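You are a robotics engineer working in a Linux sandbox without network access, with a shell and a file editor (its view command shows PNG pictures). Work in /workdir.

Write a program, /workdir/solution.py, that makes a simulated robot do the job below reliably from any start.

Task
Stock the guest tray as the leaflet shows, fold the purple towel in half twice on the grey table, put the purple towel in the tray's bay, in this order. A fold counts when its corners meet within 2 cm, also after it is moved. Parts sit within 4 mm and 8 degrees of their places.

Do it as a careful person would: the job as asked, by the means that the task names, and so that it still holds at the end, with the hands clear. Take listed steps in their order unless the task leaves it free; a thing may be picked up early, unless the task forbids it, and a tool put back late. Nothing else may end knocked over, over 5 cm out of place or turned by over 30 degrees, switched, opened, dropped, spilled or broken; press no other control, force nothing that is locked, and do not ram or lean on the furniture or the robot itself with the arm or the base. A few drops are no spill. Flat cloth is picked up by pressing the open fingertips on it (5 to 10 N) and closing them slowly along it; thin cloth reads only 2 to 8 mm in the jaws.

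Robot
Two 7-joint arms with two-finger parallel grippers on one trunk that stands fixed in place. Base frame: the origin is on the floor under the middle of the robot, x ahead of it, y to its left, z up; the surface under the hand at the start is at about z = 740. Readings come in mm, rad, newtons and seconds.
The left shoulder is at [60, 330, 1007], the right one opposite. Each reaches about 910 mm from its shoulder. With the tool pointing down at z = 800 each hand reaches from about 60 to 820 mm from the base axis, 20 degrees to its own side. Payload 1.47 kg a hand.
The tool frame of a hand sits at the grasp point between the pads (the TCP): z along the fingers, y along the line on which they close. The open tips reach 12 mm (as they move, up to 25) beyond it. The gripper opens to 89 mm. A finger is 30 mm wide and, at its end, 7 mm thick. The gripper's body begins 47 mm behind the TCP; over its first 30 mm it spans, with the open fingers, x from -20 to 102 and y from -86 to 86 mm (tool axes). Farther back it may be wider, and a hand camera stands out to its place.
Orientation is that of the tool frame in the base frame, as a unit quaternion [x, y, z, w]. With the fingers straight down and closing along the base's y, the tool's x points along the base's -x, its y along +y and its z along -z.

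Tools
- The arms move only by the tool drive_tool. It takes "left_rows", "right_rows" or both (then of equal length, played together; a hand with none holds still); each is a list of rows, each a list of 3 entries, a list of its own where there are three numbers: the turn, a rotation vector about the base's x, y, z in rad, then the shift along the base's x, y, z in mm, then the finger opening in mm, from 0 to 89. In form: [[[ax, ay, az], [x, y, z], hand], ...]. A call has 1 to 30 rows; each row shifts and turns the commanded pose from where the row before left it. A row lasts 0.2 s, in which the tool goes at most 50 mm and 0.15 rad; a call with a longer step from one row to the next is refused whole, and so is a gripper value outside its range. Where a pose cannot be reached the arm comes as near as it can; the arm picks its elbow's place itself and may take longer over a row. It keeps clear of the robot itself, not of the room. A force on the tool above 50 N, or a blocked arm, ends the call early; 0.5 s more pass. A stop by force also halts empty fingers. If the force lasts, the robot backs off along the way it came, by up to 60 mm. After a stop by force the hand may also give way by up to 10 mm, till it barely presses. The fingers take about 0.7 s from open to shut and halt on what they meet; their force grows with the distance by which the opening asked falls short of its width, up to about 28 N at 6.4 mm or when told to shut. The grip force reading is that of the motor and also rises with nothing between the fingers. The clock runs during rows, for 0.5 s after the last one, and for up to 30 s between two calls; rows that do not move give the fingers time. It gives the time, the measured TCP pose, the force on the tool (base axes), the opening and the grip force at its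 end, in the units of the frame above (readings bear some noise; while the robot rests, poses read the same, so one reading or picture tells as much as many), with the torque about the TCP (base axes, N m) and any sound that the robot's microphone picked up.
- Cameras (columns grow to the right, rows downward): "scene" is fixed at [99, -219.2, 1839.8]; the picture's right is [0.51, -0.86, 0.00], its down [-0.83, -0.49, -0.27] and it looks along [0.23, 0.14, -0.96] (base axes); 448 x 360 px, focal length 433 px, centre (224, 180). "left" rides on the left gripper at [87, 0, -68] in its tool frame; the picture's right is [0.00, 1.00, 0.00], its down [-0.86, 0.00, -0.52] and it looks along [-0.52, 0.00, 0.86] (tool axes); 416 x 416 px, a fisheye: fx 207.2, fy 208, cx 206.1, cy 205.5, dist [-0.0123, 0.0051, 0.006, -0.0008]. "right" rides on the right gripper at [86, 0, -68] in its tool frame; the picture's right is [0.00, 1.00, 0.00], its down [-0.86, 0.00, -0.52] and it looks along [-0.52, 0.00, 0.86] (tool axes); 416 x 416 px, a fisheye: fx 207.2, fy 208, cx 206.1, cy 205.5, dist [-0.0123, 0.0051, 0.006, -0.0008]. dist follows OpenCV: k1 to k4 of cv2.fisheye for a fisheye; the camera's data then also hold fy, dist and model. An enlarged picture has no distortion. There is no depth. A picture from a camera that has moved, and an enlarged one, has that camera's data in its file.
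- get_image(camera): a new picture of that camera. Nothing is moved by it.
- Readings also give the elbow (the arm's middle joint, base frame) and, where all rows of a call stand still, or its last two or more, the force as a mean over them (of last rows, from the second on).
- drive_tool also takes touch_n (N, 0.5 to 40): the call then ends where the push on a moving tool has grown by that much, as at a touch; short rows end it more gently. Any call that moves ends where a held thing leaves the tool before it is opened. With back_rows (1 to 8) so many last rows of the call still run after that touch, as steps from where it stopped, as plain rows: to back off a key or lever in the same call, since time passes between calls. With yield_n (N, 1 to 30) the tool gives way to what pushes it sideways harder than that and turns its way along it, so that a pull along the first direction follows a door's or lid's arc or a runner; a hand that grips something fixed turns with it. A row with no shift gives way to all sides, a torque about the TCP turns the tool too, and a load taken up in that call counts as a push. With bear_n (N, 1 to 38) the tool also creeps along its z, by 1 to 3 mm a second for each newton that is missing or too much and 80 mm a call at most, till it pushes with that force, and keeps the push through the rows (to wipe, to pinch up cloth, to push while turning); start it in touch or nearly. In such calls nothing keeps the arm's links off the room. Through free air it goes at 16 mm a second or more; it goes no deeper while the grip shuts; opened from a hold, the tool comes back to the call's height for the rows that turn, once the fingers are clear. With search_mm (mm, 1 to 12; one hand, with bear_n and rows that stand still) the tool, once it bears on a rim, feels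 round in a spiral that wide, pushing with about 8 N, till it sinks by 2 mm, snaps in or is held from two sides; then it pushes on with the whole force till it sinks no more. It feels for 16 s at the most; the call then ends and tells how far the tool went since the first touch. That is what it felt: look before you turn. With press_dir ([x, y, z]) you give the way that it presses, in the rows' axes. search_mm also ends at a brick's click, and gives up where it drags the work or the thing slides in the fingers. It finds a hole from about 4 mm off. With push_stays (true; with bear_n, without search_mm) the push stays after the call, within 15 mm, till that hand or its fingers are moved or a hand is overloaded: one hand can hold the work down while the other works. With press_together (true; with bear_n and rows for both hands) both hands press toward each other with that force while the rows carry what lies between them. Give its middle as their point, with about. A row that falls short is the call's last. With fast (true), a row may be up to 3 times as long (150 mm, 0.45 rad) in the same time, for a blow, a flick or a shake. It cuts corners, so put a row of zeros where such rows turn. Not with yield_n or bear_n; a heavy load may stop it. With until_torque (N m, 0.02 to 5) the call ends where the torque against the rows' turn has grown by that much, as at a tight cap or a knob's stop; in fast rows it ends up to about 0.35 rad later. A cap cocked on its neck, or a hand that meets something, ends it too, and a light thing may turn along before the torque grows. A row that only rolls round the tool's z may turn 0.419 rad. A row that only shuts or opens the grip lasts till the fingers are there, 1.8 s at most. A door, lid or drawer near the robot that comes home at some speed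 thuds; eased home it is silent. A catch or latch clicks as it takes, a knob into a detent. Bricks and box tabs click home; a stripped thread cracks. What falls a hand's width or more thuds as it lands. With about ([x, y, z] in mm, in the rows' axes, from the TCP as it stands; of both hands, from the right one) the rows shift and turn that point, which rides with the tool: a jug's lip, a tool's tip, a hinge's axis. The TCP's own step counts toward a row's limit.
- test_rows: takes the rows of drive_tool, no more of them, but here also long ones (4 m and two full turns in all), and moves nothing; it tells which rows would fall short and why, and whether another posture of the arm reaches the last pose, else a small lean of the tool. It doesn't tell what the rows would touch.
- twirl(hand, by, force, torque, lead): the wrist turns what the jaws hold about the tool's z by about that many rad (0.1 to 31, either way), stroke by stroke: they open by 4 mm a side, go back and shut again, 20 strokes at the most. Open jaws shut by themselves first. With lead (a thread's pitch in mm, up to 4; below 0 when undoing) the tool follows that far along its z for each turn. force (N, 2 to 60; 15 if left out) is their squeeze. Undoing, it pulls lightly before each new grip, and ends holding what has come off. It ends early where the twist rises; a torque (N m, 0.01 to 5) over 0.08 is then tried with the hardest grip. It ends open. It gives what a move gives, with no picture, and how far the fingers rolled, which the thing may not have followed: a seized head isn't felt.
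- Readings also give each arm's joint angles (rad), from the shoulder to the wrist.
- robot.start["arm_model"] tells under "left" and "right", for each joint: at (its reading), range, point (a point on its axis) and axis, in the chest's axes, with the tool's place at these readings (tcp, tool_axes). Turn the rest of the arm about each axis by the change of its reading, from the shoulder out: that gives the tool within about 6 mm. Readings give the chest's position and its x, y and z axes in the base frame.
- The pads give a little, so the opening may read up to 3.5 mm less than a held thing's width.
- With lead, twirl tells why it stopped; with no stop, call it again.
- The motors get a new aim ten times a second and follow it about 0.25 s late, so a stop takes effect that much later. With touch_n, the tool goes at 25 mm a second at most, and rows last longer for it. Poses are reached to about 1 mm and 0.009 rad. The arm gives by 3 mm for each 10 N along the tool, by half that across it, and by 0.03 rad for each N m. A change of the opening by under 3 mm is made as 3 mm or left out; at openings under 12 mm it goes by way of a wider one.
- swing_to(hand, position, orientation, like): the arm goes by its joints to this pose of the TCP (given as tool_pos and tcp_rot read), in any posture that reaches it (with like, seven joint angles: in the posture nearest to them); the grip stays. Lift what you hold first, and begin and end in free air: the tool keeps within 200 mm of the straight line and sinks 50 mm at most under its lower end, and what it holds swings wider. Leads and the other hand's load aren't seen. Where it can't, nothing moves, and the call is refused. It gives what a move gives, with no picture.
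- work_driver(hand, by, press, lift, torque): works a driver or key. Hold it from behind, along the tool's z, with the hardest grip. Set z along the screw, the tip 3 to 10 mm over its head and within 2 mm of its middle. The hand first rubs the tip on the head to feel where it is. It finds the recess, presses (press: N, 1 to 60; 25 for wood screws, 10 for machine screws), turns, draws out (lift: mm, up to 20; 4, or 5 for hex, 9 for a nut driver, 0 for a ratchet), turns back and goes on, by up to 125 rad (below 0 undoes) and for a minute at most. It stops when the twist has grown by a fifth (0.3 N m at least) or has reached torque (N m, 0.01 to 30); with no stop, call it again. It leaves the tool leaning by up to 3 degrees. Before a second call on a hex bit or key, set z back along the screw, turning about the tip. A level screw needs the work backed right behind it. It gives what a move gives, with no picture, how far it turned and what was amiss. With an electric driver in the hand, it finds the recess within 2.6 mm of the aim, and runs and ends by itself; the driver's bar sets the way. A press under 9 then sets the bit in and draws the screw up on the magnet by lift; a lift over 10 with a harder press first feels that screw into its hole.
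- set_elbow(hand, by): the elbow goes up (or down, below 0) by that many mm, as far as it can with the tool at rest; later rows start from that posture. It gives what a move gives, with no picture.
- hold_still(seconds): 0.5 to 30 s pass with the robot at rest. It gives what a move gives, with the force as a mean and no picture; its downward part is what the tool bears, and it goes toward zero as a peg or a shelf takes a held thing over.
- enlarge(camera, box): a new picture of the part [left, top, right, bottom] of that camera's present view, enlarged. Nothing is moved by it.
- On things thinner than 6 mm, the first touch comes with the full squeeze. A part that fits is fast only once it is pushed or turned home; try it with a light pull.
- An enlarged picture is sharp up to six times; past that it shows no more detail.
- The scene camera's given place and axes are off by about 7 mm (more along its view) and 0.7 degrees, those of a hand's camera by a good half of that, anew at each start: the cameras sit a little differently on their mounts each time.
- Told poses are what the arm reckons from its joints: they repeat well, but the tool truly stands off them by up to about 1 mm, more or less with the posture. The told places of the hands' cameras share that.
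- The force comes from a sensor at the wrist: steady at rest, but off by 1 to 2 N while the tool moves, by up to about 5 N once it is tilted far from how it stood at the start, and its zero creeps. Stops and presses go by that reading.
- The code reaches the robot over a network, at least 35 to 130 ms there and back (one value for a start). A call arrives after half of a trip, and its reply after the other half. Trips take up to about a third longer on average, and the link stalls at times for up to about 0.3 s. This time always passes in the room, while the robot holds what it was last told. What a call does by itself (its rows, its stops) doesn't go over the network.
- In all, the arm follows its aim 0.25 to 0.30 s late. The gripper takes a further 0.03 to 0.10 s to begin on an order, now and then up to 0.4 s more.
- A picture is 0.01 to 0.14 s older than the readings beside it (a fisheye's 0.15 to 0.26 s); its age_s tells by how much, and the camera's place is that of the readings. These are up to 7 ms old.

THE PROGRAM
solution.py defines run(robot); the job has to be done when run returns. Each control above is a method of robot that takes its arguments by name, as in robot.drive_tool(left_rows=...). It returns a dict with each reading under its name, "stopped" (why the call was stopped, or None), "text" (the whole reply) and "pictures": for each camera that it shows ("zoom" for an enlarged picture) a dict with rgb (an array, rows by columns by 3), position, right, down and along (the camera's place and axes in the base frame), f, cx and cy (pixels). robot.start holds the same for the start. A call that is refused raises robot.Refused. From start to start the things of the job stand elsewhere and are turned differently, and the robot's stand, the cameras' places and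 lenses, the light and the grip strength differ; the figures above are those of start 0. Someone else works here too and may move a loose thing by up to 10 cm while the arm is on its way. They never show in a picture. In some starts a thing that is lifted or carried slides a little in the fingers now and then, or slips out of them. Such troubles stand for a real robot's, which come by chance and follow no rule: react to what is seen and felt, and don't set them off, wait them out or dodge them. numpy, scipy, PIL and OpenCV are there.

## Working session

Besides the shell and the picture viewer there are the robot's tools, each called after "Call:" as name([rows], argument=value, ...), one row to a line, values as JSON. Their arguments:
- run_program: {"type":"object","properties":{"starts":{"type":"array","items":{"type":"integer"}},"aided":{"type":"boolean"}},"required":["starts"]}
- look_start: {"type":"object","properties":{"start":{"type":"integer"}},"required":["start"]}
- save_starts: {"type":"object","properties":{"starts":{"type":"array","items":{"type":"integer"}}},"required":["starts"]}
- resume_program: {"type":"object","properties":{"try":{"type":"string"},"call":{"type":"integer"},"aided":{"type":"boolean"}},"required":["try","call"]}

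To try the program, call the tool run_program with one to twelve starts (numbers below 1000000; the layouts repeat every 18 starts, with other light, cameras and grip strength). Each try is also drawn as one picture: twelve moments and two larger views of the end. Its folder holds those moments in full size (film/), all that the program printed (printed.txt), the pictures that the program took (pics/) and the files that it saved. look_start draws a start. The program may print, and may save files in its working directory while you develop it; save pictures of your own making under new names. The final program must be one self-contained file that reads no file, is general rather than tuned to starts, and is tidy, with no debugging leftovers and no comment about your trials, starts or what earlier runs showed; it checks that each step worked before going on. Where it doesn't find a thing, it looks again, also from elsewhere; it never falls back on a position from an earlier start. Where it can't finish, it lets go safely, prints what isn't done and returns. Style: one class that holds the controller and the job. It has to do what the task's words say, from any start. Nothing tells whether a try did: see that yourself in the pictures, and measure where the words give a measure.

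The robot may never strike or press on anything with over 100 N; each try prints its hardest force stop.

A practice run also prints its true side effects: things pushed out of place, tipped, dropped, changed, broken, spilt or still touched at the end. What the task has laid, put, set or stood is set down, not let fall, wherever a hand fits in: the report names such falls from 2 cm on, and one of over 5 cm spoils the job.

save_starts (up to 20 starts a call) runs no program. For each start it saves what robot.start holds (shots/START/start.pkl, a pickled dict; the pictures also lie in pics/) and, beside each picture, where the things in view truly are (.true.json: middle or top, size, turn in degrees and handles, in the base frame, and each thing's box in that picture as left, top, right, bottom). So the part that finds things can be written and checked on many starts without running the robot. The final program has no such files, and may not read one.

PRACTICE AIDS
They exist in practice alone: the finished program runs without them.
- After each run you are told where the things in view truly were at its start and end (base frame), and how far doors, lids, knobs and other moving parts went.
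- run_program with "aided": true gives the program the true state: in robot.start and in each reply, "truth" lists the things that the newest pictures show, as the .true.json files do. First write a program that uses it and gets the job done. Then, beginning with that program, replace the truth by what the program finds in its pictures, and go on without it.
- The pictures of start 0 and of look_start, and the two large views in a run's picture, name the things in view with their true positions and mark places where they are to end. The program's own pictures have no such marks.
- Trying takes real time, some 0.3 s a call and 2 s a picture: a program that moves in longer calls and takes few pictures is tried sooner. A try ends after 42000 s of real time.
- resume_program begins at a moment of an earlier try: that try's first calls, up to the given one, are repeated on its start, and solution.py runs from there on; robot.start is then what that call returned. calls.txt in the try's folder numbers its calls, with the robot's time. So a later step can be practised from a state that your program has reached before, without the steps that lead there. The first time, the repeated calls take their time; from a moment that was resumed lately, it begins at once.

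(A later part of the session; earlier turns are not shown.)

```bash
cd /workdir && ls && wc -l src/*.py && cat build.sh && cat mk.py && cat dev/debug.py
```

```text
__pycache__
b1.py
b2.py
b3.py
build.sh
cv.sh
dev
exp1.py
last.sh
last1.sh
lg.sh
mk.py
mont.py
pics
runs
sb.py
shots
show.sh
sm.py
solution.py
src
src_v1
src_v2
src_v3
src_v4
src_v5
src_v6
src_v7
src_v8
src_v9
start0
v
vw.sh
x1.py
  140 src/a_geometry.py
   67 src/b_models.py
  197 src/c_vision.py
  289 src/d_find.py
  227 src/d_plan.py
   59 src/e_cloth.py
  663 src/f_job.py
 1642 total
#!/bin/bash
# build.sh [extra files]: joins the sources (and dev extras) into solution.py
cd /workdir; cat src/[a-f]_*.py "$@" > solution.py; python3 -m py_compile solution.py && wc -l solution.py
import pickle,subprocess
def mk(cfgs={},default={},extra=[]):
    D={}
    for n,c in cfgs.items():
        p=pickle.load(open('/workdir/shots/%d/start.pkl'%n,'rb'))['pictures']['scene']['position']; k=round(float(p[0]+p[1]),1); assert k not in D; D[k]=c
    open('/workdir/dev/cfg.py','w').write('CFGS=%r\nCFG.update(%r)\n'%(D,default))
    subprocess.run(['/workdir/build.sh','dev/debug.py',*extra,'dev/cfg.py']); print(list(cfgs))

def res(run,before,steps,**cfg):
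    """dev build that goes on from the last call before a traced step of an earlier try"""
    import re,base64
    L=open('/workdir/runs/%s/out.txt'%run).read().split('\n'); i=[k for k,l in enumerate(L) if l.strip().startswith(before)][0]
    call=int(re.search(r' c(\d+) ',L[i]).group(1)); n=[int(re.search(r'pic(\d+)',l).group(1)) for l in L[:i] if re.search(r'pic\d',l)][-1]
    f=open('/workdir/runs/%s/views.pkl'%run,'rb'); D=[pickle.load(f) for _ in range(n+2)]
    S=dict(things=D[-1]['things'],brink=230 if D[-1]['things']['leaflet'][0,3]<640 else 280,**{d['hand']:(d['correction'],d['grey']) for d in D})
    cfg=dict(cfg,steps=steps,towel=1,state=base64.b64encode(pickle.dumps(S,2)).decode())
    open('/workdir/dev/cfg.py','w').write('CFGS={}\nCFG.update(%r)\n'%cfg)
    subprocess.run(['/workdir/build.sh','dev/debug.py','dev/cfg.py'],stdout=subprocess.DEVNULL); print('call',call)

def xp(run,call,code,**cfg):
    """dev build that runs some code from a call of an earlier try on"""
    import base64,textwrap
    n=sum(1 for l in open('/workdir/runs/%s/calls.txt'%run) if l.split()[0].isdigit() and int(l.split()[0])<=call and l.split()[-1] in('get_image','enlarge'))
    f=open('/workdir/runs/%s/views.pkl'%run,'rb'); D=[pickle.load(f) for _ in range(n)]
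    S=dict(things=D[-1]['things'],brink=230 if D[-1]['things']['leaflet'][0,3]<640 else 280,**{d['hand']:(d['correction'],d['grey']) for d in D})
    cfg=dict(cfg,steps=['xp'],towel=1,watch=1,state=base64.b64encode(pickle.dumps(S,2)).decode())
    open('/workdir/dev/cfg.py','w').write('CFGS={}\nCFG.update(%r)\ndef xp(s):\n    s.openings={h:(0.0 if s.width(h)<22 else s.width(h)) for h in HANDS}; T=s.things["towel"]; ahead,left=T.pose[:3,0],T.pose[:3,1]; h="right"\n%s\nDebug.xp=xp\n'%(cfg,textwrap.indent(textwrap.dedent(code),'    ')))
    subprocess.run(['/workdir/build.sh','dev/debug.py','dev/xb.py','dev/cfg.py'],stdout=subprocess.DEVNULL)


# ---- dev only
import pickle, time, traceback, builtins
def log(*a):
    with open('out.txt','a') as f: builtins.print(*a,file=f)
np.set_printoptions(precision=1,suppress=True,linewidth=200)
NAMES={'dish':'white soap dish','rack':'bamboo soap rack','soap':'orange guest soap','mug':'blue tooth mug','green':'green guest bottle','pink':'pink guest bottle','yellow':'yellow guest bottle','tray':'bamboo guest tray','board':'toiletries board','towel':'purple towel','leaflet':'guest tray leaflet'}
def fk(m,q):
    P=np.array(m['point'],float); A=np.array(m['axis'],float)
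    for i in range(7):
        r=turn(A[i]*(q[i]-m['at'][i])); P[i+1:]=(P[i+1:]-P[i])@r.T+P[i]; A[i+1:]=A[i+1:]@r.T
    return P,A
class Spy:
    elbow=wrist=0
    def __init__(s,robot): s.r=robot; s.start=robot.start; s.Refused=robot.Refused; s.calls=0; s.truth={}; s.pics=0
    def __getattr__(s,k):
        def call(**a):
            s.calls+=1; r=getattr(s.r,k)(**a); s.last=r
            if k in('get_image','enlarge'):
                T=r.get('truth') or []; T=T['things'] if isinstance(T,dict) else T
                s.truth={t['name']:t for t in T} if k=='get_image' and a['camera']=='scene' else {**s.truth,**{t['name']:t for t in T}}
            if 'left_joint angles' in r and 'arm_model' in s.start:
                P,A=fk(s.start['arm_model']['left'],r['left_joint angles']); e=max((P[3]+150*A[3])[1],0); w=(P[5]+120*A[5])[1]
                s.elbow=max(s.elbow,e); s.wrist=max(s.wrist,w)
            if r.get('stopped'): log('      stop:',r['stopped'][:70])
            if k=='test_rows' and 'every row' not in r['text']: log('      test:',r['text'][:150])
            if 'sound' in r and r['sound']: log('      sound:',r['sound'])
            return r
        return call
class Debug(GuestTrayJob):
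    depth=0
    def look(s,hand,*a,**k):
        v=super().look(hand,*a,**k); r=s.robot
        pickle.dump(dict(n=r.pics,hand=hand,picture=next(iter(r.last['pictures'].values())),tool=v.tool,width=s.width(hand),correction=v.camera.correction.copy(),grey=v.camera.grey,
                         things={n:t.pose for n,t in s.things.items()},truth=dict(r.truth),clock=s.reading['clock']),open('views.pkl','ab'))
        r.pics+=1; return v
    def note(s,t):
        super().note(t); s.tell(t)
    def tell(s,t):
        T=s.robot.truth.get(NAMES.get(t.name)); e=''
        if T and t.name=='towel': e='size %s '%t.size+('err %s'%(t.corners-T['own_corners'])[:,:2].round().astype(int).tolist() if t.size[0]>260 else 'c0 err %s '%(t.corners[0]-T['own_corners'][0])[:2]+s.stack())
        elif T and t.name=='leaflet': e='err %s'%(t.pose[:2,3]-T['centre'][:2]+[96.5,0])
        elif T: e='err %s tilt %.0f/%s yaw %.1f'%((t.pose[:3,3]-T['centre'])[:3 if t.name in PARTS else 2],np.degrees(np.arccos(min(1,t.pose[2,2]))),T['tilt'],(np.degrees(heading(t.pose[:3,0]))-T['yaw']+90)%180-90 if t.name not in ROUND else 0)
        log('    pic%d %s %s yaw %.0f r%.2f'%(s.robot.pics-1,t.name,t.pose[:3,3],np.degrees(heading(t.pose[:3,0])),t.rating),e)
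        pickle.dump(dict(n=s.robot.pics-1,name=t.name,pose=t.pose),open('notes.pkl','ab'))
    def stack(s):
        T=s.robot.truth.get('purple towel')
        if not T: return ''
        c=np.array(T['own_corners']); m=np.array(T['centre']); g=m-c.mean(0); sp=np.linalg.norm((c[:,None]-c[None])[...,:2],axis=2).max()
        an=heading(g)+np.arctan2(61,86) if sp<100 else heading(c[0]-c[1])-np.pi/2; L=(c-c[0])@turn(UP*an)
        if sp>100: return 'HALF left %s right %s top %d'%((L[3]-L[0]).round(),(L[2]-L[1]).round(),T['top_z']-740)
        out=' '.join('%3d,%3d,%2d'%(*L[i,:2],c[i,2]-740) for i in(0,3,2,1))+' top %d SPREAD %.0f at %s %.0fdeg'%(T['top_z']-740,sp,c[0,:2],np.degrees(an))
        tr=s.things['tray'].pose
        if abs(inward(tr,m)[:2]).max()<140: out+=' BAY mid %s c0 %s turn %.0f'%(inward(tr,m).round(),inward(tr,c[0]).round(),np.degrees(wrap(an-heading(tr[:3,0])-np.pi/2)))
        return out
    def check_hold(s,hands,n):
        log('    hold',[(s.width(h),s.reading[h+'_grip_force'],round(s.pose(h)[2,3])) for h in hands]); super().check_hold(hands,n)
    def peek(s,tag,h='right'):
        s.look(h); T=s.robot.truth['purple towel']; tr=s.things['towel'].pose; t=inward(tr,backed(s.pose(h),-25)[:3,3]); c=inward(tr,T['own_corners'])[[0,3,2,1]]
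        log('    PEEK %-7s w%4.1f tips %4d%4d%4d |'%(tag,s.width(h),*t),' |'.join('%4d%4d%4d'%tuple(x.round()) for x in c),'| mid',inward(tr,T['centre']).round(),'top %d'%(T['top_z']-740))
    def pinch(s,grips,*a):
        super().pinch(grips,*a)
    def scoop(s,h,place,u,side):
        s.peek('before'); log('   scoop side',side); d=s.drive
        def dr(p,*a,**k):
            r=d(p,*a,**k)
            if 'bear_n' in k: log('    BEAR first %.1f second %.1f lean %.2f'%(s.fingertip_place(h,u)[2]-740,s.fingertip_place(h,-u)[2]-740,np.linalg.norm(posture(h,s.pose(h))[0])),s.reading[h+'_ft_force'],s.reading[h+'_grip_force'])
            return r
        s.drive=dr
        try: super().scoop(h,place,u,side)
        finally: del s.drive
        s.peek('pinched')
    def final(s):
        s.travel('right',s.station(*np.clip(s.things['tray'].pose[:2,3],(340,-520),(480,0)),0,935),89); s.look('right'); log('FINAL',s.stack())
    def draw(s,h,*a):
        s.look(h); log('FOLDED',s.stack()); super().draw(h,*a)
    def release(s,sides,*a):
        if len(a)==5: s.bpeek('down'); log('   side',sides)
        super().release(sides,*a)
        if len(a)==5: s.bpeek('free')
    def quick(s):
        T=s.robot.start['truth']; T={t['name']:t for t in (T['things'] if isinstance(T,dict) else T)}
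        s.swing("right", pointing_down((400, -380, 1000), 0)); s.swing("left", pointing_down((400, 290, 1000), -np.pi / 2)); s.note(find_walls([s.look("left")]))
        views=s.survey(); T.update(s.robot.truth)
        for h in HANDS: calibrate_on_fingers(views[h])
        for n in('tray','board'): s.things[n]=make_thing(n,frame([*T[NAMES[n]]['centre'][:2],TABLE],turn(UP*np.radians(T[NAMES[n]]['yaw']))))
        for n in ROUND: s.things[n]=make_thing(n,frame(T[NAMES[n]]['centre'])) if T[NAMES[n]]['centre'][2]>775 else make_thing(n,frame([500,900,700]))
        s.things['leaflet']=make_thing('leaflet',frame(np.r_[T[NAMES['leaflet']]['centre'][:2],TABLE]-[96.5,0,0])); s.brink=T['grey table']['top'][0]-415
        fit([s.things['tray']],views['right'],[],(3,2,1.5,1),LEVEL_DOUBT,camera=s.cameras['right'])
        R={n:s.things.pop(n) for n in ROUND}; s.note(find_towel(views['left']+views['right'],6)); s.fold_towel(); s.things.update(R); s.carry_towel()
    def stock_tray(s):
        if not CFG.get('towel'): super().stock_tray()
    def lower(s,goal,entry,direct):
        if direct and CFG.get('offset') and s.load.name in('dish',*ROUND) and s.load.name not in CFG: CFG[s.load.name]=1; goal=shifted(goal,goal[:3,1]*CFG['offset'])
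        return super().lower(goal,entry,direct)
    def feel(s,h):
        p=s.pose(h); super().feel(h); log('    FEEL',(s.pose(h)-p)[:3,3],s.reading['stopped'],s.reading['text'][:300].replace('\n',' '))
    def measure_tray(s,h,*a):
        if s.load and s.load.name=='bundle': s.bpeek('hang')
        super().measure_tray(h,*a)
    def inspect(s):
        if CFG.get('towel'): s.seated=set(PARTS); return s.look_around('right',s.things['tray'].pose[:3,3])
        v=super().inspect()
        for n in('soap',*ROUND):
            t=refit_expected(n,s.seat(n),v,s.others(n),[np.eye(4)]); log('    inspect',n,'r%.2f'%t.rating,misfit(n,t.pose,s.seat(n))*[1,1,57.3])
        return v
    def prepare(s):
        super().prepare()
        for n in('tray','board'): s.tell(s.things[n])
        for h in HANDS: log('   cam',h,s.cameras[h].correction[:3,3],1e3*Rotation.from_matrix(s.cameras[h].correction[:3,:3]).as_rotvec())
    def plan(s,*a):
        p=super().plan(*a)
        if p: log('   plan',p.name,p.hand,'direct' if p.direct else p.goal[:3,3],'cost %.1f w%.0f/%.0f'%(p.cost,p.width,p.slack),'lean/swivel',np.array([[np.linalg.norm(posture(p.hand,q)[0]),posture(p.hand,q)[1]] for q in(p.take,p.put)]).ravel())
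        return p
    def set_grip(s,h,o):
        super().set_grip(h,o); log('    grip %.0f -> %.1f %.0fN'%(o,s.width(h),s.reading[h+'_grip_force']),s.pose(h)[:3,3],'F',s.reading[h+'_ft_force'])
    def measure_load(s,*a):
        old=s.load.hold; super().measure_load(*a)
        log('    hold change',(s.load.hold-old)[:3,3],np.degrees(turn_between(old,s.load.hold)))
    def drive(s,paths,*a,**k):
        r=super().drive(paths,*a,**k)
        if 'touch_n' in k or k.get('step')==10:
            for h,p in paths.items(): log('    ','touch' if 'touch_n' in k else 'servo',r,(s.pose(h)-p[-1])[:3,3],1e3*turn_between(p[-1],s.pose(h)),'F',s.reading[h+'_ft_force'])
        return r
    def check(s,h,n):
        super().check(h,n); log('    misfit',misfit(n,s.things[n].pose,s.seat(n))*[1,1,57.3],n in s.seated)
def bpeek(s,tag):
    h='right'; s.look(h); T=s.robot.truth['purple towel']; tr=s.things['tray'].pose@frame(BAY,turn(UP*np.pi/2)); c=inward(tr,T['own_corners'])[[0,3,2,1]]
    if c[0,1]*0+(c[:,0].mean()-inward(tr,T['centre'])[0])>0 and not hasattr(s,'flip'): s.flip=True
    s.flip=getattr(s,'flip',False)
    if s.flip: tr=tr@frame(rotation=turn(UP*np.pi)); c=inward(tr,T['own_corners'])[[0,3,2,1]]
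    t=inward(tr,backed(s.pose(h),-fingertip(s.width(h)))[:3,3]); sp=np.linalg.norm((c[:,None]-c[None])[...,:2],axis=2).max()
    log('    PEEK %-7s w%4.1f F%5.1f tips %4d%4d%4d |'%(tag,s.width(h),s.reading[h+'_ft_force'][2],*t),' |'.join('%4d%4d%4d'%tuple(x.round()) for x in c),'| mid',inward(tr,T['centre']).round(),'top %d S%.0f'%(T['top_z']-747,sp))
Debug.bpeek=bpeek

def traced(name):
    f=getattr(Debug,name)
    def g(s,*a,**k):
        log('%s%s %s [t%.0f c%d cpu%.0f]'%(' '*s.depth,name,' '.join(str(x) for x in a if isinstance(x,(str,bool,int))),s.reading['clock'],s.robot.calls,time.process_time())); s.depth+=1
        try: return f(s,*a,**k)
        except Exception as e:
            if not hasattr(e,'told'): e.told=1; log('  !! TROUBLE',repr(e)[:200])
            raise
        finally: s.depth-=1
    setattr(Debug,name,g)
for name in 'prepare stock pick put search let_go swing feel fold_towel stow_towel arrange_towel inspect fold_near fold_left carry_towel pinch release look_at_towel'.split():
    if hasattr(Debug,name): traced(name)
CFG={}
_tm=towel_misfit
def towel_misfit(*a):
    r=_tm(*a); log('    stretch %.0f'%r); return r
def run(robot):
    if 'state' not in CFG: CFG.update(CFGS.get(round(float(robot.start['pictures']['scene']['position'][0]+robot.start['pictures']['scene']['position'][1]),1),{}))
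    CARRY.update(CFG.get('carry',{})); FOLD.update(CFG.get('fold',{})); log('CFG',{k:v for k,v in CFG.items() if k!='state'})
    job=Debug(Spy(robot))
    try:
        if 'state' in CFG:
            import base64; S=pickle.loads(base64.b64decode(CFG['state'])); job.things={n:make_thing(n,p) for n,p in S['things'].items()}; job.brink=S['brink']
            for h in HANDS: job.cameras[h].correction,job.cameras[h].grey=S[h]
            job.seats={n:inverse(S['things']['tray'])@S['things'][n] for n in PARTS if n in S['things']}; job.seated=set(job.seats)
            for name in CFG['steps']: getattr(job,name)()
        elif CFG.get('towel'): job.quick()
        else: job.work()
    except Exception: log(traceback.format_exc()); builtins.print('CRASH')
    log('END t%.0f calls %d pics %d cpu %.0f'%(job.reading['clock'],job.robot.calls,job.robot.pics,time.process_time()),'left bulges %.0f %.0f'%(job.robot.elbow,job.robot.wrist))
```

```bash
cd /workdir && cat src/a_*.py src/b_*.py
```

```text
"""Stock the guest tray, fold the purple towel twice and lay it in the tray's bay.

Lengths are in mm and angles in rad. A pose is a 4x4 matrix. Everything is found with the hand
cameras, by fitting the outlines of simple solid models to the edges in their pictures.
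"""
from functools import lru_cache
from itertools import permutations, product
from types import SimpleNamespace

import cv2
import numpy as np
from scipy import fft, ndimage
from scipy.spatial.transform import Rotation

TABLE = 740.0
UP = np.array([0.0, 0.0, 1.0])
HANDS = ("left", "right")


# ---------------------------------------------------------------------------------------- geometry

def unit(vector):
    vector = np.asarray(vector, float)
    return vector / (np.linalg.norm(vector, axis=-1, keepdims=True) + 1e-12)


def wrap(angle):
    return (angle + np.pi) % (2 * np.pi) - np.pi


def heading(vector):
    return np.arctan2(vector[1], vector[0])


def turn(vector):
    return Rotation.from_rotvec(vector).as_matrix()


def turn_between(first, second):
    """The rotation vector, in base axes, that takes one pose's orientation to another's."""
    return Rotation.from_matrix(second[:3, :3] @ first[:3, :3].T).as_rotvec()


def arc_between(first, second):
    """The shortest rotation vector that takes one direction to another."""
    axis = np.cross(first, second)
    return unit(axis) * np.arctan2(np.linalg.norm(axis), first @ second)


def frame(position=(0, 0, 0), rotation=np.eye(3)):
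    pose = np.eye(4)
    pose[:3, :3], pose[:3, 3] = rotation, position
    return pose


def shifted(pose, shift):
    return frame(pose[:3, 3] + shift, pose[:3, :3])


def inverse(pose):
    return frame(-pose[:3, 3] @ pose[:3, :3], pose[:3, :3].T)


def outward(pose, points):
    """Points given in a pose's frame, as seen from outside it."""
    return np.asarray(points) @ pose[:3, :3].T + pose[:3, 3]


def inward(pose, points):
    return (np.asarray(points) - pose[:3, 3]) @ pose[:3, :3]


def block(x, y, z, radius=0):
    """An upright box with rounded corners, from its spans: middle, half sizes and radius."""
    spans = np.array([x, y, z], float)
    return np.r_[spans.mean(1), np.ptp(spans, axis=1) / 2, radius]


def box_corners(half):
    return np.array(list(product((-1, 1), repeat=3))) * half


def distance(blocks, points):
    """Signed distance from points to the nearest of some blocks."""
    out = np.abs(points[..., None, :] - blocks[:, :3]) - blocks[:, 3:6]
    radius = blocks[:, 6]
    x, y, z = out[..., 0] + radius, out[..., 1] + radius, out[..., 2]
    side = np.hypot(np.maximum(x, 0), np.maximum(y, 0)) + np.minimum(np.maximum(x, y), 0) - radius
    return (np.hypot(np.maximum(side, 0), np.maximum(z, 0)) + np.minimum(np.maximum(side, z), 0)).min(-1)


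def rim(length, width, z, radius=0, x=0, y=0):
    """The corners of a level rectangle with rounded corners."""
    angles = np.linspace(0, np.pi / 2, 7 if radius else 1)
    points = []
    for quarter, (sx, sy) in enumerate(((1, 1), (-1, 1), (-1, -1), (1, -1))):
        for angle in angles + quarter * np.pi / 2:
            points.append([x + sx * (length / 2 - radius) + radius * np.cos(angle),
                           y + sy * (width / 2 - radius) + radius * np.sin(angle), z])
    return np.array(points)


def circle(radius, z, x=0, y=0):
    return rim(2 * radius, 2 * radius, z, radius, x, y)


def along(corners, spacing):
    """Evenly spaced points on a closed polygon, and its direction at each."""
    steps = np.roll(corners, -1, 0) - corners
    lengths = np.linalg.norm(steps, axis=1)
    ends = np.cumsum(lengths)
    places = np.arange(spacing / 2, ends[-1], spacing)
    side = np.searchsorted(ends, places)
    directions = unit(steps[side])
    return corners[side] + directions * (places - ends[side] + lengths[side])[:, None], directions


def surface_points(blocks, spacing):
    points = []
    for solid in blocks:
        for z in np.linspace(-solid[5], solid[5], int(2 * solid[5] / spacing) + 2):
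            points.append(along(rim(*2 * solid[3:5], solid[2] + z, solid[6], *solid[:2]), spacing / 2)[0])
    return np.concatenate(points)


def fingertip(opening):
    """How far the fingertips reach beyond the TCP."""
    return float(np.interp(opening, [0, 15, 28, 44, 56, 70, 89], [24.6, 25.2, 25.1, 23.7, 22, 18.8, 12.5]))


def gripper_blocks(opening):
    """The gripper, its camera and the wrist, in the tool frame."""
    tip, gap = fingertip(opening), opening / 2
    blocks = [block((-20, 37), (-52, 52), (-150, -47), 15), block((30, 102), (-26, 26), (-112, -47)),
              block((-53, -30), (-25, 25), (-115, -75)), block((-52, 52), (-52, 52), (-290, -140), 50)]
    for side in (-1, 1):
        for wide, thick, near, far in ((15, 8, 0, 10), (15, 12, 10, 30), (16, 20, 30, 40), (19, 30, 40, 52),
                                       (19, 41, 52, 85)):
            blocks.append(block((-wide, wide), (side * gap, side * (gap + thick)), (tip - far, tip - near)))
    return np.array(blocks)


# ------------------------------------------------------------------------------------------ models

def make_shape(blocks, hulls=(), lines=(), spacing=3.0, halo=1.5, **more):
    """Blocks give the bulk, hulls the silhouette and lines the edges that show from above."""
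    blocks = np.array(blocks)
    return SimpleNamespace(blocks=blocks, hulls=[np.concatenate(hull) for hull in hulls], lines=list(lines),
                           half=(np.abs(blocks[:, :3]) + blocks[:, 3:6]).max(0), spacing=spacing, halo=halo, **more)


def make_thing(name, pose):
    return SimpleNamespace(name=name, shape=SHAPES[name], pose=pose, support=0.0, seen=0, rating=0.0)


BOTTLES = ("yellow", "pink", "green")
FLAT = ("dish", "rack", "soap")
ROUND = (*BOTTLES, "mug")
PARTS = (*FLAT, *ROUND)
GROUNDS = ("board", "towel", "tray")
# Ratings above which a thing is taken to be there, and above which there is no need to look further.
SURE, PLAIN = 0.3, 0.48
RINGS = ((87.5, 101.9), (123.1, 61.8), (51.9, 61.8))
SEATS = {"dish": (87.5, -85.7, 28), "rack": (87.5, -85.7, 26.5), "soap": (87.5, -85.7, 45), "mug": (87.5, -5.4, 48)}
BAY = (-54.5, 0, 7)
SLATS = (-30, -10, 10, 30)
# Hue, its tolerance (both in degrees) and the least saturation, in Lab colours with the table as grey.
COLOURS = {"yellow": (89, 10, 0.45), "pink": (16, 22, 0.2), "green": (136, 20, 0.25), "mug": (-90, 22, 0.1),
           "soap": (69, 8, 0.39), "board": (70, 12, 0.18), "towel": (-48, 16, 0.22), "cream": (70, 60, 0.032)}
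TRAY_BLOCKS = [block((-145, 145), (-125, 125), (0, 7)), block((30, 145), (-125, 125), (0, 24.5)),
               block((-145, -139), (-125, 125), (0, 24.5)), block((-145, 30), (119, 125), (0, 24.5)),
               block((-145, 30), (-125, -119), (0, 24.5))]
DECK_LINES = [circle(26.7, 24.6, 87.5, -5.4), rim(90.5, 60.3, 25, 0, 87.5, -85.7), rim(115, 173, 25, 0, 87.5, 38.3),
              *(circle(radius, 25.25, *ring) for ring in RINGS for radius in (20.7, 15.5))]
SHAPES = {
    "fingers": make_shape(
        [block((0, 1), (0, 1), (-99, -98))], spacing=1.5,
        hulls=[[rim(28.8, 6.5, 11.7, 0, -1.1, 49.05 * side), rim(28.8, 9, -12, 0, -1.1, 50.3 * side)] for side in (-1, 1)]),
    "tray": make_shape(TRAY_BLOCKS, [[rim(290, 250, 1), rim(290, 250, 24.5)]], DECK_LINES, halo=-1),
    "deck": make_shape(TRAY_BLOCKS, lines=DECK_LINES),
    "board": make_shape([block((-150, 150), (-85, 85), (0, 9))], lines=[rim(300, 170, 9)], spacing=6.0, halo=-1),
    "leaflet": make_shape([block((0.5 * z - 3, 200), (-250, 250), (z, z + 30)) for z in range(0, 270, 30)]),
    "walls": make_shape([block((-900, 900), span, (0, 900)) for span in ((15, 500), (-1950, -1470))]),
    "towel": make_shape([block((-173, 173), (-123, 123), (0, 4))], halo=-9),
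    "bundle": make_shape([block((-68, 68), (-50, 50), (-50, 50))]),
    "dish": make_shape(
        [block((-42.5, 42.5), (-28, 28), (-9, -6), 8)]
        + [block((-37, 37), (25.4 * side, 28 * side), (-9, 9)) for side in (-1, 1)]
        + [block((39.9 * side, 42.5 * side), (-23, 23), (-9, 9)) for side in (-1, 1)],
        hulls=[[rim(85, 56, 8.6, 8), rim(84, 55, -8, 8)]], lines=[rim(85, 56, 8.6, 8), rim(79.8, 50.8, 9, 6)]),
    "rack": make_shape(
        [block((x - 5, x + 5), (-22, 22), (0, 4.5)) for x in SLATS]
        + [block((-35, 35), (y - 3, y + 3), (-4.5, 0)) for y in (-15, 15)],
        lines=[rim(9.6, 43.8, 4.5, x=x) for x in SLATS]),
    "soap": make_shape(
        [block((-31, 31), (-20, 20), (-7, 7), 8), block((-25, 25), (-14, 14), (-13, 13), 3)],
        hulls=[[rim(45 + 17 * np.cos(a), 23 + 17 * np.cos(a), side * (5 + 8 * np.sin(a)), 0.1 + 8.5 * np.cos(a))
                for a in np.linspace(0, np.pi / 2, 5) for side in (-1, 1)]]),
    "mug": make_shape(
        [block((-28.3, 28.3), (-28.3, 28.3), (20, 41), 28.3), block((-25, 25), (-25, 25), (-41, 20), 25)],
        hulls=[[circle(28.6, 41), circle(25, -41)]], lines=[circle(28.6, 41), circle(25.5, 41)]),
    **dict.fromkeys(BOTTLES, make_shape(
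        [block((-14, 14), (-14, 14), (-41, 22), 14), block((-10, 10), (-10, 10), (22, 41), 10)],
        hulls=[[circle(13, -41), circle(14, -38), circle(14, 21), circle(10.4, 26)],
               [circle(10.3, 27), circle(10.3, 40.6)]],
        lines=[circle(10.3, 40.6)], spacing=2.0)),
}
```

```bash
cd /workdir && cat src/c_*.py src/e_*.py
```

```text
# ------------------------------------------------------------------------------------------ vision

# How far the shift and the turn of a free thing, and of one that rests level, may be from a guess.
FREE_DOUBT = (9, 9, 5, 0.1, 0.1, 0.3)
LEVEL_DOUBT = (9, 9, 0.01, 1e-4, 1e-4, 0.3)


def eye_pose(view):
    return view.tool @ view.camera.correction @ view.mount


def project(view, points):
    """Pixel places of points; those behind the camera land far outside the picture."""
    x, y, z = np.moveaxis(inward(eye_pose(view), points), -1, 0)
    if view.fisheye is None:
        scale = 1 / np.maximum(z, 1e-3)
    else:
        off = np.hypot(x, y) + 1e-9
        angle = np.minimum(np.arctan2(off, z), 1.6)
        square, (k1, k2, k3, k4) = angle * angle, view.fisheye
        scale = angle * (1 + square * (k1 + square * (k2 + square * (k3 + square * k4)))) / off
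    return np.stack([x * scale, y * scale], -1) * view.focal + view.centre


def sample(image, pixels):
    places = np.clip(pixels - 0.5, -9, 999).astype(np.float32)
    return cv2.remap(image, places, None, cv2.INTER_LINEAR)


def make_view(picture, camera, tool, opening):
    """A picture with its camera, in Lab colours, and the part of it that shows the room."""
    axes = Rotation.from_matrix(np.array([picture[name] for name in ("right", "down", "along")]).T).as_matrix()
    view = SimpleNamespace(mount=inverse(tool) @ frame(picture["position"], axes), camera=camera, tool=tool,
                           focal=np.array([picture["f"], picture.get("fy", picture["f"])]),
                           centre=np.array([picture["cx"], picture["cy"]]),
                           fisheye=np.array(picture["dist"]) if picture.get("model") else None)
    rgb = cv2.GaussianBlur(np.asarray(picture["rgb"], np.float32), (0, 0), 0.7)
    rows, columns = np.indices(rgb.shape[:2])
    room = np.ones(rgb.shape[:2], np.uint8)
    if view.fisheye is not None:
        room[np.hypot(columns - view.centre[0], rows - view.centre[1]) > 1.07 * view.focal[0]] = 0
        room[rows > view.centre[1] + 0.6 * view.focal[1]] = 0
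    for solid in (block((-60, 38), (-52, 52), (-48, -46)), *gripper_blocks(opening)[4:]):
        corners = solid[:3] + box_corners(solid[3:6] + 1)
        pixels = np.clip(project(view, outward(tool, corners)), -9999, 9999)
        cv2.fillConvexPoly(room, cv2.convexHull(pixels.astype(np.int32)), 0)
    view.room = cv2.erode(room, np.ones((5, 5), np.uint8), borderValue=0).astype(np.float32)
    if camera.grey is None:
        camera.grey = table_grey(view, rgb)
    view.rgb = rgb * (0.55 / camera.grey)
    view.lab = cv2.cvtColor(np.clip(view.rgb * 0.75, 0, 1), cv2.COLOR_RGB2Lab)
    view.exposed = ((view.lab[..., 0] > 5) & (rgb.max(2) < 240)).astype(np.float32)
    view.colours = {}
    return view


def table_grey(view, rgb):
    """The colour of the grey table in a wide picture: the commonest of its pale colours."""
    ground = ground_grid(eye_pose(view)[:2, 3], 260, 5, TABLE)
    pixels = project(view, ground)
    colours = sample(rgb, pixels)[sample(view.room, pixels) > 0.5]
    pale = colours[(np.ptp(colours, axis=1) < 0.27 * colours.max(1)) & (colours.max(1) > 60)]
    pale = pale[pale.sum(1) >= np.percentile(pale.sum(1), 35)]
    return np.median(pale, 0).astype(np.float32)


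def ground_grid(middle, reach, cell, z):
    """A level grid of points; x grows with the column and y with the row."""
    x, y = np.meshgrid(*(at + np.arange(-far, far + cell / 2, cell) for at, far in zip(middle, np.ones(2) * reach)))
    return np.stack([x, y, np.full_like(x, z, float)], -1)


def outline(shape, eye):
    """Points and directions of the edges that a shape shows to an eye in its own frame."""
    loops = [line for line in shape.lines if eye[2] > line[0, 2] + 5 or not shape.hulls]
    for hull in shape.hulls:
        rays = hull - eye
        ahead = unit(rays.mean(0))
        right = unit(np.cross(ahead, [0.31, 0.55, 0.13]))
        flat = rays @ np.c_[right, np.cross(ahead, right)] / np.maximum(rays @ ahead, 1)[:, None]
        loops.append(hull[cv2.convexHull(flat.astype(np.float32), returnPoints=False)[:, 0]])
    points, directions = zip(*(along(loop, shape.spacing) for loop in loops))
    return np.concatenate(points), np.concatenate(directions)


def in_sight(view, points, thing, others):
    """Which points on a thing are hidden neither by the gripper, nor by itself or others."""
    seen = sample(view.room, project(view, points)[None])[0] > 0.5
    eye = eye_pose(view)[:3, 3]
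    rays = points[:, None] + unit(eye - points)[:, None] * np.r_[2.5, 5, 8:130:7][:, None]
    for other in [thing] + [other for other in others if other is not thing]:
        local = inward(other.pose, rays[seen])
        near = (np.abs(local) < other.shape.half + 3).all(-1)
        hidden = np.zeros(near.shape, bool)
        hidden[near] = distance(other.shape.blocks, local[near]) < (-0.7 if other is thing else other.shape.halo)
        seen[seen] = ~hidden.any(1)
    return seen


def match_edges(view, thing, others, reach):
    """For each visible point of a thing's outline, the likeliest edge within reach in a picture.

    Gives the points, the growth of their image offset per mm, that offset and the edge's clearness.
    """
    points, directions = outline(thing.shape, inward(thing.pose, eye_pose(view)[:3, 3]))
    points, directions = outward(thing.pose, points), directions @ thing.pose[:3, :3].T
    seen = in_sight(view, points, thing, others)
    if seen.sum() < 8:
        return None
    points, directions = points[seen], directions[seen]
    pixels = project(view, points)
    slopes = project(view, points[:, None] + np.eye(3)) - pixels[:, None]
    tangents = unit(np.einsum("ni,nij->nj", directions, slopes))
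    normals = tangents[:, ::-1] * [-1, 1]
    growth = np.einsum("nij,nj->ni", slopes, normals)
    span = max(2.0, reach * np.median(np.linalg.norm(growth, axis=1)))
    steps = np.arange(-np.ceil(span) - 2, np.ceil(span) + 3)
    strips = [sample(view.lab, (pixels + side * tangents)[:, None] + normals[:, None] * steps[:, None])
              for side in (-1.5, 0, 1.5)]
    across = np.linalg.norm(np.gradient(sum(strips) / 3, axis=1), axis=2)
    lengthwise = np.linalg.norm(strips[2] - strips[0], axis=2) / 3
    before, middle, after = across[:, :-2], across[:, 1:-1], across[:, 2:]
    strength = np.maximum(middle - 1.5 * lengthwise[:, 1:-1], 0) ** 2
    clearness = strength / (strength + 0.8 ** 2) * ((middle >= before) & (middle > after))
    best = np.argmax(clearness * middle ** 0.3 * np.exp(-2 * (steps[1:-1] / span) ** 2), axis=1)
    before, middle, after, clearness = (v[np.arange(len(best)), best] for v in (before, middle, after, clearness))
    offset = steps[1:-1][best] + np.clip((after - before) / (2 * (2 * middle - before - after) + 1e-6), -1, 1)
    return points, growth, offset, clearness


def fit(things, views, others=(), reaches=(5, 3, 2, 1.2, 1), doubt=FREE_DOUBT, axes=np.eye(3), camera=None):
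    """Move things until their outlines lie on the edges in the views, and rate each by its support.

    doubt tells how far shift and turn, in the given axes, may depart from the first guess. With a
    camera, the place of that camera on its hand is found too.
    """
    size = 6 * len(things) + 6
    stiffness = np.diag(1 / np.r_[np.tile(doubt, len(things)), np.ones(6)] ** 2)
    frames = np.kron(np.eye(size // 3), axes)
    stiffness = frames @ stiffness @ frames.T
    if camera:
        stiffness[-6:, -6:] = camera.stiffness
    gone = np.zeros(size)
    for reach in reaches:
        equations, offsets, weights, spans = [], [], [], []
        for index, thing in enumerate(things):
            support = count = 0
            for view in views:
                matches = match_edges(view, thing, others, reach)
                if matches is None:
                    continue
                points, growth, offset, clearness = matches
                scale = np.linalg.norm(growth, axis=1)
                noise = np.hypot(0.4, 0.2 * scale)
                rows = np.zeros((len(points), size))
                rows[:, 6 * index:6 * index + 6] = np.c_[growth, np.cross(points - thing.pose[:3, 3], growth)]
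                if view.camera is camera:
                    local = growth @ view.tool[:3, :3]
                    rows[:, -6:] = -np.c_[local, np.cross(inward(view.tool, points), local)]
                equations.append(rows / noise[:, None])
                offsets.append(offset / noise)
                weights.append(clearness / 6)
                spans.append(np.maximum(1, reach * scale / noise / 3))
                support += np.sum(clearness * np.exp(-(offset / noise / 2.5) ** 2))
                count += len(points)
            thing.support, thing.seen = support / (count + 15), count
        if not equations:
            return None
        equations, offsets, weights, spans = map(np.concatenate, (equations, offsets, weights, spans))
        step = np.zeros(size)
        for tighten in (2, 1, 1, 1):
            weighted = equations.T * (weights / (1 + ((equations @ step - offsets) / spans / tighten) ** 2))
            firmness = weighted @ equations + stiffness
            step = np.linalg.solve(firmness, weighted @ offsets - stiffness @ gone)
        gone += step
        for thing, move in zip(things, step.reshape(-1, 6)):
            thing.pose = frame(thing.pose[:3, 3] + move[:3], turn(move[3:]) @ thing.pose[:3, :3])
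        if camera:
            camera.correction = frame(step[-6:-3], turn(step[-3:])) @ camera.correction
    return firmness[-6:, -6:]


def calibrate_on_fingers(views):
    """Find a camera's place from its open fingers, which alone stay dark in all its wide pictures."""
    view = SimpleNamespace(**vars(views[0]))
    camera = view.camera
    lightness = np.minimum(np.max([each.lab[..., 0] for each in views], 0), 30)
    view.lab, view.room = np.dstack([lightness] * 3), np.ones_like(view.room)
    fingers = make_thing("fingers", view.tool)
    camera.stiffness = np.diag(1 / np.array([6, 4, 6, 0.002, 0.002, 0.003]) ** 2)
    firmness = fit([fingers], [view], reaches=(14, 10, 7, 5, 3, 2, 1), doubt=[1e-4] * 3 + [1e-6] * 3, camera=camera)
    if fingers.support > 0.35:
        camera.stiffness = 4 * firmness
    else:
        camera.correction = np.eye(4)


# The room that the hands need between the flat towel and other things.
TOWEL_ROOM = {"board": 12, "tray": 30, "leaflet": 30}
# By the towel's number of layers: how high it may lie, and the opening that holds a ridge of it without creasing it.
THICKNESS = {1: 9, 2: 17, 4: 32}
SQUEEZE = {1: 0, 2: 14}
FOLD = dict(reach=50, more=18, ahead=0, drag=40, shift=6, narrow=14)
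# The folded towel is scooped up along its diagonal, at this offset from where its four corners meet.
DIAGONAL = np.array([0.8, -0.6, 0])
SCOOP = np.array([54.0, -38, 0])
CARRY = dict(lean=0.2, opening=79, bear=8, over=2, until=60)
# How far along the diagonal and how high the fingertips go, to lift it without dragging and to lay it flat again.
LIFTING = ((16, 27), (34, 55), (44, 150))
LAYING = ((120, 170), (105, 140), (63, 82), (22, 44), (0, 32))


def towel_lack(pose, things, brink):
    """How much room the flat towel lacks at a pose: for the fingers, the cameras and the bent left arm."""
    length, width, _ = 2 * SHAPES["towel"].half
    edges = outward(pose, along(rim(length, width, 4), 20)[0])
    cameras = outward(pose, ground_grid((0, 0), (length / 2 - 13, width / 2 + 87), 20, 70).reshape(-1, 3))
    reach = np.linalg.norm((outward(pose, [[43 - length / 2, width / 2 - 15, 0]]) - SHOULDERS["left"])[:, :2], axis=1)
    lacks = [brink + 2 - edges[:, 0], 5 - gaps(cameras, things), 312 - reach]
    lacks += [TOWEL_ROOM.get(thing.name, 30) - gaps(edges, [thing]) for thing in things]
    return np.linalg.norm(np.maximum(np.concatenate(lacks), 0), 4)


def towel_spot(towel, things, brink):
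    """Where the flat towel should lie to be folded, or None if it lies well enough."""
    sides = [thing for thing in things if thing.name != "leaflet"]
    spot = min((frame((brink + 6 + towel.shape.half[0], y, TABLE)) for y in range(-300, 300, 4)),
               key=lambda pose: towel_lack(pose, sides, brink) + abs((pose - towel.pose)[1, 3]) / 40)
    return spot if towel_lack(towel.pose, things, brink) > towel_lack(spot, things, brink) + 7 else None


def pinching(tip, direction, side, lean, opening=0):
    """The tool pose that has a fingertip at a point, the other finger being behind it along a direction.

    The fingers lean into that direction, and the camera stands out to its left (side 1) or right (-1).
    """
    tool = pointing_down(tip, heading(direction) + side * np.pi / 2, np.cross(direction, UP) * lean)
    return shifted(backed(tool, fingertip(opening)), -opening / 2 * (direction * np.cos(lean) + UP * np.sin(lean)))


def closing(opening, squeeze):
    """Openings that shut the jaws slowly, down to a squeeze."""
    return [*np.arange(max(squeeze, 8) + 3.4, opening - 3, 3.4)[::-1], squeeze, squeeze]


def at_height(point, height):
    return np.array([*point[:2], TABLE + height])


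def laying(tray, side, way):
    """Tool poses that trail the hanging towel into the bay, along it one way or the other, and their direction."""
    goal = tray @ frame(BAY, turn(UP * (way * np.pi / 2 + 0.07)))
    last, direction = outward(goal, SCOOP + [-79, 65, 0]), goal[:3, :3] @ DIAGONAL
    return [pinching(last + direction * out + UP * up, direction, side, CARRY["lean"], 14) for out, up in LAYING], direction
```

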